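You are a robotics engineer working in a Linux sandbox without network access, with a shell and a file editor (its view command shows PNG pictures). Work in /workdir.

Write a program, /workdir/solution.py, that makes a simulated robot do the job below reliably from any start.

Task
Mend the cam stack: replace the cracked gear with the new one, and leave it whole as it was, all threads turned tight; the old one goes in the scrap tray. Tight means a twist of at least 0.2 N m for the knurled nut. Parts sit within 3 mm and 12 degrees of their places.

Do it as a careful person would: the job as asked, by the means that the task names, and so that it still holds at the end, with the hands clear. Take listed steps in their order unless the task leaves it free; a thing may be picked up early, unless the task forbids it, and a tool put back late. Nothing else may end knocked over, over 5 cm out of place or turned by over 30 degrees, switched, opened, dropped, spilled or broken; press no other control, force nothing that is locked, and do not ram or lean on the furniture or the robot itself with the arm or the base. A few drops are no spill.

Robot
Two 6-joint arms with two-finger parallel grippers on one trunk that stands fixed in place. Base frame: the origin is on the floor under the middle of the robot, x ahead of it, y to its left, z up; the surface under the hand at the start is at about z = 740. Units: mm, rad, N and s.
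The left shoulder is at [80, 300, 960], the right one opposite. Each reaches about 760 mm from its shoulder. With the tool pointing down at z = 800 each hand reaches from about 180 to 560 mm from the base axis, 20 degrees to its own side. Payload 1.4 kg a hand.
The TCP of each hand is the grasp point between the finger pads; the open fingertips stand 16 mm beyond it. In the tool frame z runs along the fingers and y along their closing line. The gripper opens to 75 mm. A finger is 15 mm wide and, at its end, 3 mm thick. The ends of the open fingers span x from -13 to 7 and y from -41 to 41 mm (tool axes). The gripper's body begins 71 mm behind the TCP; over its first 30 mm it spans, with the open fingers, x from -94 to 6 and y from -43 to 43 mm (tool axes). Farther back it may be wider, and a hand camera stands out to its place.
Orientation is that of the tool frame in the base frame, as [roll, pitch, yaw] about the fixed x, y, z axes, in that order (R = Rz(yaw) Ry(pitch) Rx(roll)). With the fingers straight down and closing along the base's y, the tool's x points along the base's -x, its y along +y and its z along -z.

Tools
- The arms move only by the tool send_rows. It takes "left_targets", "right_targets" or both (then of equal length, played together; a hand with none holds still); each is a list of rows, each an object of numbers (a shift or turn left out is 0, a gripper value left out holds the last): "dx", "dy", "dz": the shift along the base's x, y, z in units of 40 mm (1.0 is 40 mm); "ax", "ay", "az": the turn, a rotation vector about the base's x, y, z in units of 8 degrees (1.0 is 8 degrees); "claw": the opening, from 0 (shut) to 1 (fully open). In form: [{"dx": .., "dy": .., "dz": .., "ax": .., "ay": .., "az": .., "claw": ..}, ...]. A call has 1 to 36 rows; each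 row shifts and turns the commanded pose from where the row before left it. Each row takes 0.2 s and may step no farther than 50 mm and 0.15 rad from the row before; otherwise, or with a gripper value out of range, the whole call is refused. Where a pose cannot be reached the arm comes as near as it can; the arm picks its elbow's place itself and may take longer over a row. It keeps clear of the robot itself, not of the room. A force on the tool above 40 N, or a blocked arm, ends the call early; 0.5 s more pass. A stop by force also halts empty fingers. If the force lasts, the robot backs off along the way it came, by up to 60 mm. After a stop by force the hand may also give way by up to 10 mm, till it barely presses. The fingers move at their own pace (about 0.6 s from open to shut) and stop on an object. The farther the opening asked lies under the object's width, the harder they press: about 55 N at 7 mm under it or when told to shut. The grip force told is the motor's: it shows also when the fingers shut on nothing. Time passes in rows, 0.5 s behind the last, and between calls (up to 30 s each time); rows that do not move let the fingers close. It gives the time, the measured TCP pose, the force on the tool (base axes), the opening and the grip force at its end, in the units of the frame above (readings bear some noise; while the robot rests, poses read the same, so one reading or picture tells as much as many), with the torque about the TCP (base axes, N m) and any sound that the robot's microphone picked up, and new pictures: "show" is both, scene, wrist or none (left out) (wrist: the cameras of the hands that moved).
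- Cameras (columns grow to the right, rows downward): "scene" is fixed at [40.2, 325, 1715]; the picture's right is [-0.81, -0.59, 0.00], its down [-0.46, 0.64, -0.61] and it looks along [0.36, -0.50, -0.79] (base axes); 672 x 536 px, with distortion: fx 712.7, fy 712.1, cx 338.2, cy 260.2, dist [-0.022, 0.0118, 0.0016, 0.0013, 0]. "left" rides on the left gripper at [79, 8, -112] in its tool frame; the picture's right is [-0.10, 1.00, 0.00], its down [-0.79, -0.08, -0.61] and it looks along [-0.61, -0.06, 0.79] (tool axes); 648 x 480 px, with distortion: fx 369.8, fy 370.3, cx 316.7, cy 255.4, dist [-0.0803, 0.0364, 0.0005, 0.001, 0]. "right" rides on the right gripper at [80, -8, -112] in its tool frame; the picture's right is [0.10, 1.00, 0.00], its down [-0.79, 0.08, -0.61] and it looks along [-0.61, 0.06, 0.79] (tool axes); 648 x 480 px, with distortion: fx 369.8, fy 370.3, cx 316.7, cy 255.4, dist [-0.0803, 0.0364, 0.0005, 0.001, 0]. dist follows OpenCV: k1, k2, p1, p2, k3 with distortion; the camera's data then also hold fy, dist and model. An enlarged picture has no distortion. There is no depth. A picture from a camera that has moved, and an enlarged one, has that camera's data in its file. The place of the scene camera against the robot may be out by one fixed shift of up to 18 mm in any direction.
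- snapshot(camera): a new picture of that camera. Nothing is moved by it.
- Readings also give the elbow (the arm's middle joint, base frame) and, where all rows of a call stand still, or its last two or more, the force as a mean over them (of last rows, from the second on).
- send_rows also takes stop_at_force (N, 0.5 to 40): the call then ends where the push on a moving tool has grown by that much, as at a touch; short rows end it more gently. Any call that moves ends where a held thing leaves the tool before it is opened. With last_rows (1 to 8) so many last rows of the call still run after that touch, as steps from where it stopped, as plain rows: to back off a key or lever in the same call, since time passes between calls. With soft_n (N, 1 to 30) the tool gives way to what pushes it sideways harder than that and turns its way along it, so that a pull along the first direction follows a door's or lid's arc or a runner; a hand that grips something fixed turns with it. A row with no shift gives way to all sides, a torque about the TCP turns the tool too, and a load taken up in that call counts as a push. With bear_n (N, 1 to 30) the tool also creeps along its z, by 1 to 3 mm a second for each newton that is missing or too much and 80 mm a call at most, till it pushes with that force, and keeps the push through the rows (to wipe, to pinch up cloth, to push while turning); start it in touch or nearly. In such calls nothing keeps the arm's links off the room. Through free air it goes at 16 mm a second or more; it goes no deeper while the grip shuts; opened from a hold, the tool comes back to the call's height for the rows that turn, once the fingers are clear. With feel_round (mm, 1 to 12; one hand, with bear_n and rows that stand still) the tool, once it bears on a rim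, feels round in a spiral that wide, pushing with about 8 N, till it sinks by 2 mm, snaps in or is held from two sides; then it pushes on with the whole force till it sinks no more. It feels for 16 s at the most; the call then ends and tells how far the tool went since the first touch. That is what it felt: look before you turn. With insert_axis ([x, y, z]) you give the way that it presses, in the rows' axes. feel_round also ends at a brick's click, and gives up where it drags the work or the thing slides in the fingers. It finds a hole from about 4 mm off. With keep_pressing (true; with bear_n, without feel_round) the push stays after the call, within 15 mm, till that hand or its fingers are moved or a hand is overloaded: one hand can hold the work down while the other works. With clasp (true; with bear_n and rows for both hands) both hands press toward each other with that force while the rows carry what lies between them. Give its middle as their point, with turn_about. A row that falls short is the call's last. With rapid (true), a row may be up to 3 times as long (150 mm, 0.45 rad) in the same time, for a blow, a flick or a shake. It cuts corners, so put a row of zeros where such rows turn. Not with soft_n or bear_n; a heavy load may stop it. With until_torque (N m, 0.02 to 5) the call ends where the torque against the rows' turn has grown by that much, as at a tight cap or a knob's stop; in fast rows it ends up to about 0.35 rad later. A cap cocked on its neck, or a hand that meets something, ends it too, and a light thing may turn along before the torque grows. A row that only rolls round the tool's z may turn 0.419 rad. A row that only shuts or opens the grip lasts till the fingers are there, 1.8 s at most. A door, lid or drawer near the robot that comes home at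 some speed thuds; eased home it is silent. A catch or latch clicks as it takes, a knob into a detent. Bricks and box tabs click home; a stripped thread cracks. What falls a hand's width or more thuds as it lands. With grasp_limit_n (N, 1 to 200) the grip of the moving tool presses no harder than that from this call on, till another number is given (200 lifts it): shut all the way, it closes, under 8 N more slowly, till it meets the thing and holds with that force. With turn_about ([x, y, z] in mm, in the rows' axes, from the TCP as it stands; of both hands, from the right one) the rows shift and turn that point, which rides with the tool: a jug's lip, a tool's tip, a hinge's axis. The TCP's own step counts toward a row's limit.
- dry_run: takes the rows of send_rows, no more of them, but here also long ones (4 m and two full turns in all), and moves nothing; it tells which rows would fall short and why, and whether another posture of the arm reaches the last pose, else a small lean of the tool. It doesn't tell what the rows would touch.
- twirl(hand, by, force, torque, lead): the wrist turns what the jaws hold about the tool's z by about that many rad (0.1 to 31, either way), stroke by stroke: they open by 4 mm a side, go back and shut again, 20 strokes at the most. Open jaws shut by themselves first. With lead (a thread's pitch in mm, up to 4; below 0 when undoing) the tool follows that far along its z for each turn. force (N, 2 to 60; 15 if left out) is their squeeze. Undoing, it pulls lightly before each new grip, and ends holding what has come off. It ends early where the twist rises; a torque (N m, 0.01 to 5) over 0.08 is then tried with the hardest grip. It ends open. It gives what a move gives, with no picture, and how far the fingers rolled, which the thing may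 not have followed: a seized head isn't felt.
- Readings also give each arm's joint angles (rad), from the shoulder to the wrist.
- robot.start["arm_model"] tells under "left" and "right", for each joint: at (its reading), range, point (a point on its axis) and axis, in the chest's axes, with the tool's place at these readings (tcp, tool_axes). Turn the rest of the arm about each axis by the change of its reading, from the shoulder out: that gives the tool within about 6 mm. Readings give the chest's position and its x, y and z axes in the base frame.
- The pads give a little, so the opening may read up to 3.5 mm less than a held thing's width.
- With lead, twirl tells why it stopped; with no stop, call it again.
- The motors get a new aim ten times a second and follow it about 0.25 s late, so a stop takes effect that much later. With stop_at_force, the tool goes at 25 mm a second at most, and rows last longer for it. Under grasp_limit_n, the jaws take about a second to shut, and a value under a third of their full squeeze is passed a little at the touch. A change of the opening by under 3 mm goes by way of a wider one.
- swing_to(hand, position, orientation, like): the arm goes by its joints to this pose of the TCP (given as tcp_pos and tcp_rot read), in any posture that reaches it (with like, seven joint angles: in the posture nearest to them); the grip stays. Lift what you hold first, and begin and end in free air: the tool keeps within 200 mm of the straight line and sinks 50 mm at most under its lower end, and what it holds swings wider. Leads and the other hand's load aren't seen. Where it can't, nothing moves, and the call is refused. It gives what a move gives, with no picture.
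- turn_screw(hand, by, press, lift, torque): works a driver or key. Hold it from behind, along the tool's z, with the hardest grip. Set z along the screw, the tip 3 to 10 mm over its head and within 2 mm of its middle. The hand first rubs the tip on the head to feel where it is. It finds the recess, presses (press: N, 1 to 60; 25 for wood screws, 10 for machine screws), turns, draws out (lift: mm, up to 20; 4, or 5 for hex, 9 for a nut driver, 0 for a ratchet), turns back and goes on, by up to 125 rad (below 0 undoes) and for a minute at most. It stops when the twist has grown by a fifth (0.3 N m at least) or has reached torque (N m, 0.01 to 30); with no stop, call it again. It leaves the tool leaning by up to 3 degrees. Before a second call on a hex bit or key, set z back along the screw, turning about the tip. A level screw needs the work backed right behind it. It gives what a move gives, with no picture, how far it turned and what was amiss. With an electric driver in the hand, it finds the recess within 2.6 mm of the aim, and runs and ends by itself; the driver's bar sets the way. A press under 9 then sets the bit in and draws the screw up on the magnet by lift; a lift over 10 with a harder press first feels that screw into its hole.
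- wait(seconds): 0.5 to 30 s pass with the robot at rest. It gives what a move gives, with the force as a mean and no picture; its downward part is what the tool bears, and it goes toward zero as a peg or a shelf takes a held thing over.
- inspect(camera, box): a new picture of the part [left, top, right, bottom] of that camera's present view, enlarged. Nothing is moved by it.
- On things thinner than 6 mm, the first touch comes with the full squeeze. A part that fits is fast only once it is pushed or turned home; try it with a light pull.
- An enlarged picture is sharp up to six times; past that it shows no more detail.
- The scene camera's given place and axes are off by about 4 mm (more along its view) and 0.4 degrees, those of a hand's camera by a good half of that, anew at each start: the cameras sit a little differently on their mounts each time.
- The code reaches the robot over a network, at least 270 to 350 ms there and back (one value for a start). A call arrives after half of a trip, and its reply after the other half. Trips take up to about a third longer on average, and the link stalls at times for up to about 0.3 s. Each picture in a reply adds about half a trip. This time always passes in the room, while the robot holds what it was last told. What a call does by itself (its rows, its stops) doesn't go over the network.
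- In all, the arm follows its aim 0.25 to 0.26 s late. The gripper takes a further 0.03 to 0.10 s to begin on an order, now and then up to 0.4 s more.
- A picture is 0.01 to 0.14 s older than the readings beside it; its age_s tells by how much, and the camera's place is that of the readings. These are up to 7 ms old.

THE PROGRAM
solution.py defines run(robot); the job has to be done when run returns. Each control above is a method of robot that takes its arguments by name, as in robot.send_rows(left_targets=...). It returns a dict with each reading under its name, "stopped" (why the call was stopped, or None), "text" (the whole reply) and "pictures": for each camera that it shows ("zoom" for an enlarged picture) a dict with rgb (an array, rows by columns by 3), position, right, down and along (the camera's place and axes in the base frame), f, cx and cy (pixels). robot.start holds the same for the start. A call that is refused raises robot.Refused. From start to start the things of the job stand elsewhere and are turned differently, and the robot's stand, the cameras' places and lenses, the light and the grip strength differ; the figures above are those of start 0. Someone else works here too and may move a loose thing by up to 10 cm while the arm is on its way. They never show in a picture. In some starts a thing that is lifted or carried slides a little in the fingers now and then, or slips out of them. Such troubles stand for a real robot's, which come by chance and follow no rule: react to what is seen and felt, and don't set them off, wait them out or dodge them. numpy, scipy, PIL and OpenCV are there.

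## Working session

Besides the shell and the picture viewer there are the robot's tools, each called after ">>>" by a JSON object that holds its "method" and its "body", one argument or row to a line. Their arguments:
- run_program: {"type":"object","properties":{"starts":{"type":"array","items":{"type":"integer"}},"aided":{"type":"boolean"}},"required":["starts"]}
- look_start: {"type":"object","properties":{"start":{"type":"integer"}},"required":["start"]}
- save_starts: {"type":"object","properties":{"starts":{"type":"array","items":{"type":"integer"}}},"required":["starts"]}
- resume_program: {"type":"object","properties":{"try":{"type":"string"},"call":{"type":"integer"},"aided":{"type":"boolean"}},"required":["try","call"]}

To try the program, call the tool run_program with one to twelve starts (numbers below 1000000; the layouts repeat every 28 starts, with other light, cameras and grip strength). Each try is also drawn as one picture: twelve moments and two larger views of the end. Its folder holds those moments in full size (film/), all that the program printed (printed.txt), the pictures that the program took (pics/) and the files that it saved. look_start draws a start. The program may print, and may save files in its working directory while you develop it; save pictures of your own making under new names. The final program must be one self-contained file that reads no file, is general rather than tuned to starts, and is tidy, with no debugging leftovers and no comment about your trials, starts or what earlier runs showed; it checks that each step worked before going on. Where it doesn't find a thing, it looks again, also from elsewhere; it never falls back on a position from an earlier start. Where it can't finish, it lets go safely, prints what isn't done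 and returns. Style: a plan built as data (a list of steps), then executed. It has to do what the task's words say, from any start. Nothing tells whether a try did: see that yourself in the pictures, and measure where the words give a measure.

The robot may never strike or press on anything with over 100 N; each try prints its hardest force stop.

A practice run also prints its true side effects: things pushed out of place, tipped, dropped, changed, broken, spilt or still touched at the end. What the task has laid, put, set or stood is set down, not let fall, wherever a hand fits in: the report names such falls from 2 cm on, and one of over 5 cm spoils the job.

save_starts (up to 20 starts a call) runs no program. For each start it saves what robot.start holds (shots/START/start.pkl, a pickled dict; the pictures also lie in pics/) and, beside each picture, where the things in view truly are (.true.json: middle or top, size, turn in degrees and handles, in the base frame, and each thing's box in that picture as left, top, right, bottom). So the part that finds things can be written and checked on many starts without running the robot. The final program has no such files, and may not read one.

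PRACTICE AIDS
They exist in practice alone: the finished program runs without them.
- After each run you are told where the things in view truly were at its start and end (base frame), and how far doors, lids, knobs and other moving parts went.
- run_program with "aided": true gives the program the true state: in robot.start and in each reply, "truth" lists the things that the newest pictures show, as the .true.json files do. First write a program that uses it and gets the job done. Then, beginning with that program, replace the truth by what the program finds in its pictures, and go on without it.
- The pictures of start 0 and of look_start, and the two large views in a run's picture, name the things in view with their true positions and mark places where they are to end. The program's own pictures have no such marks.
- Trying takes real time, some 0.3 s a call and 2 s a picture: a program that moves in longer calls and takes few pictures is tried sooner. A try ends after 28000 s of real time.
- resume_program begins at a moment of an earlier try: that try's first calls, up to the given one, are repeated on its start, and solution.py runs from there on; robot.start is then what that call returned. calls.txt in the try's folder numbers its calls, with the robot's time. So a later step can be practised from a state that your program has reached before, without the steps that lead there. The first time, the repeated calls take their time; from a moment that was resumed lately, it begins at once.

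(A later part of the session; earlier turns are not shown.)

```bash
cd /workdir && grep -a "===" runs/014_start0/out.txt; sed -n '/=== 12/,/=== 15/p' runs/014_start0/out.txt | cut -c1-200
```

```text
=== 11 set cam 1 aside  call 0 t 348 wall 499
=== 12 scrap the cracked gear  call 17 t 374 wall 535
=== 13 fit the new gear  call 37 t 407 wall 579
=== 14 fit cam 1  call 91 t 491 wall 690
=== 15 fit cam 2  call 126 t 539 wall 757
=== 16 fit cam 3  call 164 t 590 wall 838
=== 17 fit cam 4  call 185 t 622 wall 884
=== 18 fit cam 5  call 209 t 657 wall 937
=== 19 fit cam 6  call 243 t 702 wall 1012
=== 20 fit the pressure plate  call 268 t 737 wall 1062
=== 21 put the nut on  call 284 t 762 wall 1101
=== 22 tighten the nut  call 307 t 792 wall 1139
=== 23 clear the hand  call 485 t 1342 wall 2486
=== 12 scrap the cracked gear  call 17 t 374 wall 535
  18 t378 send n12 claw 67  -> tip [  3.4  -2.9 885.4] h -1.0 lean 32.4 lead [-2.6  0.7  0.4] gap 67.5 F [4. 2. 1.] Mz -0.01 
  19 t380 send n5   -> tip [ -0.9  -0.9 804.5] h 0.0 lean 32.9 lead [-3.4  0.6 -3.6] gap 67.5 F [0. 0. 0.] Mz 0.02 
  20 look
       learn base y [0.7 0.3 1.7] [0.1 0.4] n 128 share 0.88 tip moved [-0.7 -0.2 -1.6] 
       learn y [ 0.  -0.1 -1.1] [-0.   0.2] n 254 share 0.72 tip moved [-0.   0.   0.3] 
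     cracked gear thr spot 0.28 n 254 share 0.72 [ -0.4  -0.1 789.5] [-0.   0.1  0.7] d [-0.4 -0.1 -0.5] TRUE off [-0.5 -0.1 -0.5] yaw -0 tilt 0
  21 t382 send n4   -> tip [ -0.4   2.  784. ] h 0.5 lean 33.2 lead [-4.3  0.5 -4.1] gap 67.5 F [-0.  0.  1.] Mz 0.02 
  22 t384 send n2   -> tip [ -3.4  -1.3 781.4] h 0.1 lean 32.8 lead [-2.8  0.6 -3.2] gap 67.5 F [-0.  0.  1.] Mz 0.03 
  23 t385 send n3   -> tip [  2.1   1.6 784.7] h -0.0 lean 33.2 lead [-1.7  0.4 -2. ] gap 67.5 F [-1. -0. -1.] Mz 0.02 
  24 t386 send n2   -> tip [  0.2   0.  783.3] h -0.1 lean 33.0 lead [-2.6  0.2  0.2] gap 67.5 F [ 1.  2. -1.] Mz -0.01 
  25 t388 send n2 claw 0 {'grasp_limit_n': 35} -> tip [ -0.9  -0.9 782.8] h -0.1 lean 33.1 lead [-1.5  1.1  0.7] gap 51.3 F [ 0.  1. -1.] Mz -0.05 
  26 look
       learn base y [0.3 0.  0.8] [-0.1  0.4] n 117 share 0.85 tip moved [-0.3  0.  -0.8] 
     cracked gear thr spot 0.08  NONE at [  0.   0. 790.] [0. 0. 0.]
  27 t392 send n14   -> tip [  0.3  -0.1 889.6] h -0.3 lean 33.0 lead [-1.   1.1  4.5] gap 51.3 F [ 0. -0. -1.] Mz -0.03 
  28 t395 send n7   -> tip [ -8.6 164.7 888.2] h -0.2 lean 33.0 lead [ 0.5  2.7 -1.5] gap 51.3 F [-2. -4. -1.] Mz 0.06 
  29 t396 send n3   -> tip [ -7.3 168.8 854. ] h -0.3 lean 33.1 lead [-3.1  2.5 -4.4] gap 51.3 F [ 0.  0. -0.] Mz 0.04 
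  30 look
     cracked gear held spot 0.25  NONE at [ -6.8 169.7 861.4] [-0.1  0.   0.6]
     cracked gear held spot 0.25  NONE at [ -6.8 169.7 861.4] [-0.1  0.   0.6]
       learn base y [2.  1.7 1.4] [1.6 1.5] n 38 share 0.68 tip moved [-0.4 -0.6 -1.2] 
     scrap tray rest spot 0.66  [ 23.7 166.8 762. ] [  0.   0. 114.] d [0.7 0.3 0. ] TRUE off [-0.3 -1.2] yaw -1
  31 t400 send n4   -> tip [ 21.3 165.2 792.1] h -0.0 lean 32.7 lead [ 0.1  3.5 -1.6] gap 51.3 F [-1. -2.  0.] Mz -0.02 
  32 t402 send n2   -> tip [ 23.8 167.4 778.3] h 0.1 lean 33.2 lead [-2.8  0.  -5.8] gap 51.3 F [1. 1. 0.] Mz -0.04 
  33 t403 send n5   -> tip [ 24.  165.9 752.8] h -0.0 lean 33.3 lead [-4.3 -0.4 -7.2] gap 51.3 F [-0.  0.  0.] Mz 0.00 
  34 t405 send n2   -> tip [ 24.7 167.  752.7] h -0.0 lean 33.4 lead [-4.4  0.4 -6.3] gap 51.3 F [-2. -2.  0.] Mz 0.01 
  35 t406 send n2 claw 67  -> tip [ 24.6 167.  751.5] h -0.2 lean 33.3 lead [-4.1  0.  -5. ] gap 66.8 F [-1. -2.  1.] Mz 0.02 
  36 t407 send n4   -> tip [ 21.9 165.2 788.3] h 0.3 lean 33.3 lead [-1.7  3.3  4.3] gap 66.8 F [ 1. -1. -1.] Mz 0.01 
  37 look
       learn base y [0.8 1.2 0.3] [0.4 0.3] n 41 share 0.73 tip moved [ 0.  -0.9 -0.7] 
       learn y [ 1.   0.3 -0.6] [ 0.4 -0.1] n 387 share 0.84 tip moved [-0.2  0.1  0. ] 
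     cracked gear rest spot 0.70 n 387 share 0.84 [ 25.  167.9 760. ] [ 0.2 -0.   1.3] d [-0.1  0.4 -0. ] TRUE off [-1.   0.9 -0. ] yaw 0 tilt 0
=== 13 fit the new gear  call 37 t 407 wall 579
  38 t413 send n18 claw 67  -> tip [-91.5  59.4 789.8] h 109.9 lean 9.7 lead [-4.   0.2  0.8] gap 66.8 F [ 1.  1. -1.] Mz -0.01 
  39 t414 send n2   -> tip [-96.2  57.5 789.5] h 109.9 lean 9.9 lead [-3.1  2.3  0.8] gap 66.8 F [ 2.  1. -1.] Mz 0.01 
  40 look
       learn base y [-1.5  1.   0.5] [ 0.1 -0. ] n 64 share 0.99 tip moved [ 1.1 -1.1 -0.1] 
       learn y [ 0.   1.4 -0.3] [ 0.4 -0. ] n 394 share 0.86 tip moved [0. 0. 0.] 
     new gear rest spot 0.77 n 394 share 0.86 [-94.9  57.5 756. ] [   0.1   -0.  -132.2] d [ 1.1 -1.1 -0. ] TRUE off [ 1.1 -0.5 -0. ] yaw -0 tilt 0
  41 t417 send n7   -> tip [-95.3  57.9 750.9] h 110.1 lean 9.9 lead [-3.8  0.8 -4.3] gap 66.8 F [-1. -0.  1.] Mz 0.00 
  42 t419 send n2 claw 0 {'grasp_limit_n': 35} -> tip [-95.2  58.1 749.4] h 110.1 lean 9.9 lead [-3.7  0.4 -2.8] gap 50.9 F [-0. -1.  0.] Mz -0.03 
  43 look
       learn base y [-1.4  0.6  0.4] [0.  0.1] n 60 share 1.00 tip moved [ 1.1 -0.6 -0.1] 
       learn y [-0.8 -0.3 -1. ] [ 0.2 -0.1] n 277 share 0.76 tip moved [ 0.  -0.1  0.2] 
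     new gear rest spot 0.38 n 277 share 0.76 [-94.5  57.6 755.9] [   0.2   -0.1 -114.1] d [ 0.4  0.1 -0.1] TRUE off [ 1.5 -1.4 -0.1] yaw 18 tilt 0
  44 t426 send n29   -> tip [  91.1 -196.1  889.1] h -54.6 lean 10.3 lead [-2.5 -1.2 -3.4] gap 50.9 F [ 2. -0.  1.] Mz -0.01 
  45 t428 send n6   -> tip [  92.6 -200.   792.8] h -55.2 lean 10.7 lead [-3.1 -0.9 -6.6] gap 50.9 F [0. 1. 0.] Mz 0.04 
  46 look
     new gear held spot 0.68 n 316 share 0.83 [  93.1 -200.5  798.8] [-0.8 -0.3 71.7] d [ 0.1 -0.1 -0.1] TRUE off [ 0.2  0.5 -2.2] yaw 10 tilt 1
     free [  68. -178.] True
  47 t430 send n3   -> tip [  69.  -182.3  787.3] h -55.3 lean 9.8 lead [-1.5  2.6  2.6] gap 50.9 F [ 2. -0. -1.] Mz 0.03 
  48 t432 send n2   -> tip [  70.1 -176.6  778.9] h -55.1 lean 10.7 lead [-0.9  1.2  0.7] gap 50.9 F [ 2. -0.  0.] Mz 0.00 
  49 t434 send n6   -> tip [  70.5 -176.9  751.7] h -55.0 lean 10.9 lead [-4.1  0.9 -5.5] gap 50.9 F [-1.  1.  0.] Mz -0.01 
  50 t435 send n2   -> tip [  67.8 -177.1  748.2] h -54.8 lean 10.4 lead [-2.5  0.1 -2.5] gap 50.9 F [-2.  0.  0.] Mz -0.05 
  51 t436 send n2 claw 67  -> tip [  67.7 -177.1  748.3] h -54.9 lean 10.1 lead [-2.4  0.7 -2.6] gap 66.7 F [-2. -0.  0.] Mz -0.03 
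  52 t438 send n4   -> tip [  67.3 -178.7  789.4] h -54.9 lean 10.8 lead [0.2 0.4 2.3] gap 66.7 F [-6. -1.  0.] Mz 0.04 
  53 look
       learn y [ 0.2 -0.9 -2.1] [-0.2  0.3] n 405 share 0.86 tip moved [0.3 0.1 0.5] 
     new gear rest spot 0.80 n 405 share 0.86 [  68.5 -176.6  756. ] [-0.1  0.1 63. ] d [ 0.5  0.6 -0. ] TRUE off [ 0.5  1.4 -0. ] yaw 0 tilt 0
  54 t442 send n15 claw 67  -> tip [  70.7 -180.5  793.1] h 28.9 lean 9.8 lead [-2.5  1.9 -3.4] gap 66.7 F [0. 0. 1.] Mz -0.03 
  55 t444 send n2   -> tip [  67.6 -177.9  788. ] h 29.9 lean 9.9 lead [-1.8  3.2  1.7] gap 66.7 F [2. 0. 0.] Mz -0.03 
  56 look
       learn base y [-1.5  0.2 -0.5] [-0.4  0.5] n 52 share 0.67 tip moved [ 0.8 -0.5  0.6] 
       learn y [-0.7 -1.5 -1. ] [-0.2  0.4] n 399 share 0.86 tip moved [-0.  -0.1  0.1] 
     new gear rest spot 0.79 n 399 share 0.86 [  68.9 -178.5  755.9] [-0.1  0.2 62.9] d [ 0.4 -1.8 -0. ] TRUE off [ 0.9 -0.5 -0.1] yaw -0 tilt 0
  57 t446 send n7   -> tip [  70.7 -176.9  753. ] h 30.5 lean 10.2 lead [-5.6  2.3 -6.6] gap 66.7 F [0. 0. 0.] Mz -0.01 
  58 t448 send n2   -> tip [  68.2 -177.3  747.6] h 30.1 lean 9.8 lead [-5.   0.6 -4.7] gap 66.7 F [ 1. -0.  0.] Mz 0.02 
  59 t449 send n3   -> tip [  69.6 -178.2  751. ] h 30.0 lean 9.9 lead [-2.1  0.6  0.6] gap 66.7 F [-2. -0. -1.] Mz 0.00 
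  60 t450 send n2   -> tip [  69.6 -178.7  749.9] h 30.0 lean 9.9 lead [-4.   0.5 -1.8] gap 66.7 F [ 1.  0. -0.] Mz 0.00 
  61 t452 send n2 claw 0 {'grasp_limit_n': 35} -> tip [  69.6 -179.1  749.8] h 30.1 lean 9.9 lead [-4.   0.9 -1.7] gap 50.6 F [1. 0. 0.] Mz 0.00 
  62 look
       learn base y [-0.9 -0.4 -1.1] [-1.   0.9] n 42 share 0.61 tip moved [ 0.2 -0.6  0.5] 
       learn y [-0.3 -1.4 -1.3] [-0.2  0.2] n 314 share 0.82 tip moved [-0.1 -0.3  0.2] 
     new gear rest spot 0.39 n 314 share 0.82 [  69.2 -180.2  755.9] [-0.2  0.3 62.8] d [ 0.3 -1.7 -0.1] TRUE off [ 1.2 -1.2 -0.1] yaw -0 tilt 0
  63 t457 send n15   -> tip [  5.7  -4.1 889.1] h -33.2 lean 9.7 lead [-5.3  2.1  2.2] gap 50.6 F [2. 1. 0.] Mz 0.03 
  64 t458 send n2   -> tip [  4.1   1.8 895.5] h -33.4 lean 10.4 lead [-4.8  1.3  1.4] gap 50.6 F [ 2.  1. -0.] Mz 0.02 
  65 look
     new gear held spot 0.54 n 312 share 0.82 [  3.5   2.3 901.1] [ 0.4 -0.3 -0.1] d [ 0.1 -0.  -0.2] TRUE off [ 0.6  0.3 -0.9] yaw -0 tilt 0
       learn base y [ 0.5 -0.   0.3] [-0.1 -0.4] n 105 share 0.82 tip moved [-0.3  0.1 -0.4] 
  66 t460 send n2   -> tip [  4.    1.4 890.9] h -33.1 lean 10.7 lead [-4.4  2.4  1.2] gap 50.6 F [-2. -0. -1.] Mz -0.05 
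  67 t461 send n2   -> tip [  4.8   0.2 891.2] h -33.6 lean 11.4 lead [-4.1  2.   1. ] gap 50.6 F [ 2.  1. -0.] Mz 0.01 
  68 t462 send n2   -> tip [  4.    1.5 890.6] h -33.2 lean 11.0 lead [-5.2  1.1 -2. ] gap 50.6 F [2. 1. 0.] Mz -0.01 
  69 t464 send n2   -> tip [  3.8   0.7 889.9] h -33.1 lean 11.0 lead [-6.5 -0.1 -2.7] gap 50.6 F [-1. -0. -0.] Mz 0.00 
  70 look
     new gear held spot 0.56 n 317 share 0.82 [  3.2   1.  895.5] [ 0.1 -0.6  0.2] d [ 0.1 -0.1 -0.1] TRUE off [ 0.3 -0.  -1.5] yaw 0 tilt 1
       learn base y [ 0.  -0.2 -0.4] [-0.1 -0.6] n 99 share 0.80 tip moved [0.  0.1 0.1] 
  71 t466 send n2   -> tip [  1.6   0.4 889.9] h -33.4 lean 10.8 lead [-4.5  1.7  2. ] gap 50.6 F [5. 1. 2.] Mz 0.02 
  72 t467 send n2   -> tip [  0.4  -0.1 888. ] h -33.0 lean 10.6 lead [-4.5 -0.1 -2.9] gap 50.6 F [-4. -2. -1.] Mz 0.01 
  73 t468 send n2   -> tip [  1.2   0.  887.6] h -33.4 lean 10.7 lead [-3.7  0.5 -2.8] gap 50.6 F [-1.  1.  0.] Mz -0.01 
  74 t469 send n2   -> tip [  0.9  -0.  888.1] h -33.1 lean 10.5 lead [-3.4  0.2 -1.3] gap 50.6 F [-2. -1. -0.] Mz -0.02 
  75 look
     new gear held spot 0.67 n 325 share 0.84 [  0.8   0.2 893.6] [-0.2  0.   0. ] d [ 0.1 -0.1 -0.1] TRUE off [-0.3  0.2 -1.4] yaw 0 tilt 0
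       learn base y [-0.2 -0.2 -0.1] [ 0.2 -0.5] n 110 share 0.84 tip moved [0.1 0.1 0.1] 
  76 t471 send n2   -> tip [  3.2   1.3 888.8] h -33.0 lean 10.7 lead [-4.3  0.7  2.3] gap 50.6 F [1. 0. 0.] Mz -0.02 
  77 t472 send n2   -> tip [  3.6   1.2 889.7] h -33.2 lean 11.0 lead [-3.7  0.5  2.5] gap 50.6 F [ 2.  1. -0.] Mz 0.02 
  78 t474 send n2   -> tip [ -1.3  -0.8 887.7] h -33.3 lean 10.4 lead [-2.6  0.3  0.2] gap 50.6 F [-0.  0. -0.] Mz -0.04 
  79 t475 send n2   -> tip [  3.9   0.7 892.1] h -33.1 lean 11.0 lead [-3.3  1.2 -2.2] gap 50.6 F [2. 2. 0.] Mz 0.03 
  80 look
     new gear held spot 0.59 n 310 share 0.82 [  3.3   1.1 897.3] [ 0.2 -0.8  0.2] d [ 0.1 -0.  -0. ] TRUE off [ 0.4  0.1 -0.7] yaw 0 tilt 1
       learn base y [0.2 0.  0.1] [ 0.1 -0.6] n 109 share 0.84 tip moved [-0.1 -0.  -0.1] 
  81 t477 send n3   -> tip [  0.9   0.5 887.3] h -33.1 lean 10.4 lead [-3.5  0.8 -2.5] gap 50.6 F [0. 1. 0.] Mz -0.01 
  82 t478 send n2   -> tip [ -1.1  -1.5 884.9] h -33.2 lean 10.4 lead [-3.3  1.1  3.2] gap 50.6 F [ 2.  1. -0.] Mz 0.01 
  83 t479 send n2   -> tip [  2.    0.3 890.6] h -33.5 lean 10.9 lead [-2.1  1.2  3.2] gap 50.6 F [-1.  0. -0.] Mz 0.01 
  84 t481 send n3   -> tip [  1.8  -0.1 888.3] h -33.1 lean 10.8 lead [-4.6  0.3 -3.7] gap 50.6 F [-1.  0.  0.] Mz 0.01 
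  85 t482 send n3   -> tip [  1.4  -0.2 877.7] h -33.4 lean 10.9 lead [-4.2  1.1 -2.2] gap 50.6 F [ 1. -0.  0.] Mz -0.02 
  86 t484 send n5   -> tip [ -0.3   0.2 863.2] h -33.2 lean 10.5 lead [-4.1  0.7 -2.9] gap 50.6 F [-0.  0.  0.] Mz 0.00 
  87 t486 send n4   -> tip [  0.6  -0.  854.3] h -33.0 lean 10.6 lead [-4.1  0.  -4.4] gap 50.6 F [ 1.  1. -0.] Mz 0.00 
  88 t488 send n9   -> tip [  0.6  -0.5 795.2] h -33.3 lean 10.7 lead [-3.   0.8 -3.8] gap 50.6 F [-0.  0.  1.] Mz 0.00 
  89 t490 send n2 claw 67  -> tip [  0.8  -1.  794.9] h -33.4 lean 10.7 lead [-3.2  1.3 -3.5] gap 66.6 F [-0. -0.  0.] Mz -0.02 
  90 t491 send n4   -> tip [  2.3  -0.6 807.9] h -33.6 lean 10.9 lead [-1.8  2.1  4.2] gap 66.6 F [ 1. -1.  1.] Mz 0.01 
  91 look
       learn base y [-0.4  0.   0.7] [ 0.3 -0.1] n 125 share 0.84 tip moved [ 0.1 -0.  -0.2] 
       learn y [ 0.2  0.2 -0.2] [0.2 0. ] n 300 share 0.83 tip moved [-0.  -0.1  0. ] 
     new gear climb spot 0.66 n 300 share 0.83 [  0.1   0.1 789.9] [ 0.1  0.  -9.1] d [ 0.1  0.1 -0.1] TRUE off [ 0.1  0.1 -0.1] yaw -9 tilt 0
=== 14 fit cam 1  call 91 t 491 wall 690
  92 t495 send n9 claw 63  -> tip [  76.1 -108.5  889.5] h -30.3 lean 10.4 lead [-5.4  0.6 -3.2] gap 62.4 F [-7. -2. -2.] Mz -0.02 
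  93 t497 send n5   -> tip [  78.4 -107.9  796.3] h -30.4 lean 11.6 lead [-5.7  1.6 -7.2] gap 62.4 F [-0.  0.  1.] Mz -0.01 
  94 look
       weak base 18 0.62
       learn y [ 0.6  0.4 -1.8] [-0.2 -0.4] n 381 share 0.86 tip moved [0.  0.  0.2] 
     red cam rest spot 0.76 n 381 share 0.86 [  70.6 -107.4  749.9] [-0.  -0.1  1.9] d [-0.2  0.9 -0. ] TRUE off [-0.4  2.6 -0.1] yaw -0 tilt 0
  95 t499 send n4 claw 63  -> tip [  73.1 -108.9  791.5] h -30.3 lean 10.2 lead [-2.6  1.4 -1.6] gap 62.4 F [-6. -1.  1.] Mz 0.01 
  96 t500 send n2   -> tip [  70.3 -109.3  782.9] h -30.2 lean 10.3 lead [-3.3  3.4 -2.2] gap 62.4 F [ 1. -0.  1.] Mz -0.02 
  97 look
       weak base 22 0.56
       learn y [ 0.8 -0.2 -1.2] [-0.1 -0.2] n 383 share 0.86 tip moved [0.  0.  0.2] 
     red cam rest spot 0.75 n 383 share 0.86 [  70.8 -107.3  749.9] [-0.1 -0.2  1.9] d [ 0.2  0.2 -0. ] TRUE off [-0.2  2.7 -0.1] yaw -0 tilt 0
  98 t503 send n6   -> tip [  70.8 -107.4  746.6] h -30.0 lean 10.1 lead [-4.1  3.4 -4.4] gap 62.4 F [ 0. -1.  1.] Mz 0.01 
  99 t504 send n2   -> tip [  69.4 -107.7  743.1] h -30.0 lean 9.8 lead [-2.4  2.6 -3.2] gap 62.4 F [-0.  1.  0.] Mz -0.01 
  100 t505 send n2   -> tip [  72.1 -107.5  743.3] h -30.1 lean 10.3 lead [-1.5  3.1  2.8] gap 62.4 F [ 2. -0. -0.] Mz 0.02 
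  101 t506 send n2   -> tip [  70.  -107.9  744. ] h -29.9 lean 10.1 lead [-2.8  3.5  2.9] gap 62.4 F [ 2.  1. -0.] Mz -0.01 
  102 t508 send n2 claw 0 {'grasp_limit_n': 35} -> tip [  69.3 -107.6  744.5] h -29.8 lean 10.0 lead [-2.1  3.1  2.4] gap 46.4 F [ 1.  1. -0.] Mz 0.02 
  103 look
       learn base y [-0.2  0.6 -0.1] [0.3 0. ] n 41 share 0.85 tip moved [ 0.  -0.8 -0. ] 
       learn y [ 0.1 -1.9  0.1] [-0.6  0.8] n 343 share 0.86 tip moved [ 0.  0. -0.] 
     red cam rest spot 0.64 n 343 share 0.86 [  71.1 -109.2  749.9] [-0.3  0.1  2. ] d [ 0.3 -1.9 -0. ] TRUE off [ 0.1  0.8 -1.1] yaw 0 tilt 1
  104 t512 send n10   -> tip [  2.3  -2.9 884.2] h -32.2 lean 9.3 lead [-4.2  3.6  2. ] gap 46.4 F [ 2.  0. -0.] Mz 0.06 
  105 t513 send n2   -> tip [  0.1   0.6 887.6] h -32.1 lean 10.5 lead [-4.2  4.3  2.2] gap 46.4 F [2. 1. 0.] Mz -0.01 
  106 look
     red cam held spot 0.58 n 333 share 0.83 [  1.8  -0.3 893. ] [-0.4 -0.5 -0.1] d [ 0.  -0.1 -0.1] TRUE off [ 0.9 -0.4 -1. ] yaw -0 tilt 1
       learn base y [ 0.5 -0.3  0.4] [ 0.2 -0.4] n 116 share 0.84 tip moved [-0.3  0.2 -0.3] 
       learn y [ 0.3 -0.1  0.2] [ 0.2 -0.4] n 279 share 0.79 tip moved [-0.1  0.  -0.1] 
     new gear thr spot 0.78 n 279 share 0.79 [  0.3  -0.  790.1] [ 0.  -0.1  8.9] d [ 0.3 -0.   0.1] TRUE off [ 0.3 -0.   0.1] yaw 9 tilt 0
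  107 t515 send n3   -> tip [ -1.9   1.9 880.4] h -31.9 lean 10.0 lead [-4.1  2.4  0.8] gap 46.4 F [1. 1. 0.] Mz -0.03 
  108 t516 send n2   -> tip [ -2.1   2.2 884.6] h -32.2 lean 9.9 lead [-2.6  0.9 -1. ] gap 46.4 F [-5. -2. -1.] Mz 0.01 
  109 t518 send n2   -> tip [ -1.5   1.7 881.7] h -31.7 lean 9.9 lead [-4.   0.8 -3.5] gap 46.4 F [1. 0. 1.] Mz -0.02 
  110 t519 send n2   -> tip [ -1.7   1.3 881.7] h -31.9 lean 9.9 lead [-4.   0.4 -2.8] gap 46.4 F [-0.  1. -0.] Mz -0.01 
  111 look
     red cam held spot 0.59 n 327 share 0.82 [ -0.1   0.2 887. ] [-0.1 -0.1  0.1] d [ 0.1 -0.  -0.1] TRUE off [-0.1 -0.8 -1. ] yaw 0 tilt 0
       learn base y [-0.1 -0.7 -0.1] [ 0.3 -0.2] n 118 share 0.86 tip moved [0.  0.5 0.2] 
       learn y [ 0.4 -0.   0.1] [ 0.2 -0.6] n 265 share 0.78 tip moved [-0.   0.  -0.1] 
     new gear thr spot 0.76 n 265 share 0.78 [  0.3  -0.1 790.1] [ 0.  -0.1 -9.1] d [ 0.3 -0.1  0.1] TRUE off [ 0.3 -0.   0.1] yaw -9 tilt 0
  112 t521 send n2   -> tip [ -2.2   2.  881.7] h -32.0 lean 9.7 lead [-4.4  1.1 -2.9] gap 46.4 F [-0.  0. -0.] Mz 0.01 
  113 t522 send n2   -> tip [ -2.9   0.3 878. ] h -31.9 lean 9.6 lead [-2.2  1.2  0.6] gap 46.4 F [-0. -1. -1.] Mz 0.00 
  114 t523 send n2   -> tip [ -1.    0.5 883.4] h -32.3 lean 10.0 lead [-2.   2.6  1.5] gap 46.4 F [-1. -0. -0.] Mz 0.00 
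  115 t524 send n2   -> tip [ -1.3   0.2 882.2] h -31.9 lean 10.1 lead [-3.4  3.1 -1.8] gap 46.4 F [1. 1. 1.] Mz -0.04 
  116 look
     red cam held spot 0.61 n 349 share 0.86 [  0.6  -0.8 887.3] [-0.3 -0.1  0. ] d [ 0.1 -0.  -0.1] TRUE off [-0.4  1.2 -0.7] yaw 0 tilt 1
       learn base y [-0.2  0.9 -0.1] [ 0.  -0.4] n 123 share 0.88 tip moved [ 0.2 -0.6 -0. ] 
       learn y [ 0.5 -0.1 -0.3] [-0.3 -0.8] n 268 share 0.76 tip moved [-0.  -0.  -0.1] 
     new gear thr spot 0.75 n 268 share 0.76 [  0.3   0.1 790.1] [-0.  -0.1  8.9] d [0.3 0.1 0.1] TRUE off [0.3 0.1 0.1] yaw 9 tilt 0
  117 t526 send n2   -> tip [ -1.5   1.2 881.8] h -32.0 lean 9.7 lead [-3.5  3.3  0.4] gap 46.4 F [1. 0. 0.] Mz 0.01 
  118 look
     red cam held spot 0.60 n 338 share 0.84 [  0.4  -0.1 886.8] [ 0.1 -0.1 -0. ] d [ 0.  -0.  -0.1] TRUE off [ 0.4  0.9 -1.2] yaw -0 tilt 0
       learn base y [-0.2  0.5 -0.2] [ 0.1 -0.4] n 117 share 0.86 tip moved [ 0.1 -0.3  0. ] 
       learn y [0.4 0.1 0.1] [ 0.2 -0.4] n 275 share 0.78 tip moved [-0.  -0.  -0.1] 
     new gear thr spot 0.74 n 275 share 0.78 [  0.3   0.1 790.1] [ 0.  -0.1 -0.1] d [0.3 0.1 0.1] TRUE off [0.3 0.1 0.1] yaw -0 tilt 0
  119 t529 send n4   -> tip [ -2.1   2.6 872.7] h -31.8 lean 10.0 lead [-4.2  3.  -3.5] gap 46.4 F [ 2. -0.  0.] Mz 0.06 
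  120 t530 send n2   -> tip [ -2.4   0.9 872. ] h -32.0 lean 9.8 lead [-1.7  1.6 -1.4] gap 46.4 F [-1.  0. -1.] Mz -0.01 
  121 t532 send n5   -> tip [ -1.9   1.  856.1] h -32.0 lean 9.7 lead [-2.6  1.4 -3.3] gap 46.4 F [-2. -1. -0.] Mz 0.01 
  122 t533 send n3   -> tip [ -1.3   1.  847.4] h -32.0 lean 9.8 lead [-3.3  1.5 -3.9] gap 46.4 F [3. 2. 1.] Mz 0.00 
  123 t536 send n8   -> tip [ -1.4   1.2 794.4] h -32.1 lean 9.9 lead [-4.1  0.7 -4.2] gap 46.4 F [-1. -0.  0.] Mz -0.01 
  124 t537 send n2 claw 63  -> tip [ -1.6   1.  793.1] h -32.1 lean 10.0 lead [-4.   1.2 -2.9] gap 62.9 F [-0.  1.  0.] Mz 0.04 
  125 t539 send n4   -> tip [ -2.2   0.5 806.9] h -31.8 lean 10.1 lead [-0.4  2.2  3.9] gap 62.9 F [-4. -2. -1.] Mz -0.02 
  126 look
       learn base y [-0.5  0.2  0.6] [ 0.2 -0.1] n 120 share 0.87 tip moved [ 0.3 -0.2 -0.1] 
       learn y [ 0.2  0.2 -0.2] [-0.2 -0.3] n 274 share 0.83 tip moved [-0.  -0.1  0. ] 
     red cam climb spot 0.57 n 274 share 0.83 [  0.1   0.1 799.9] [-0.1 -0.2 -0.2] d [ 0.1  0.1 -0.1] TRUE off [ 0.1  1.1 -0.1] yaw -0 tilt 0
=== 15 fit cam 2  call 126 t 539 wall 757
```

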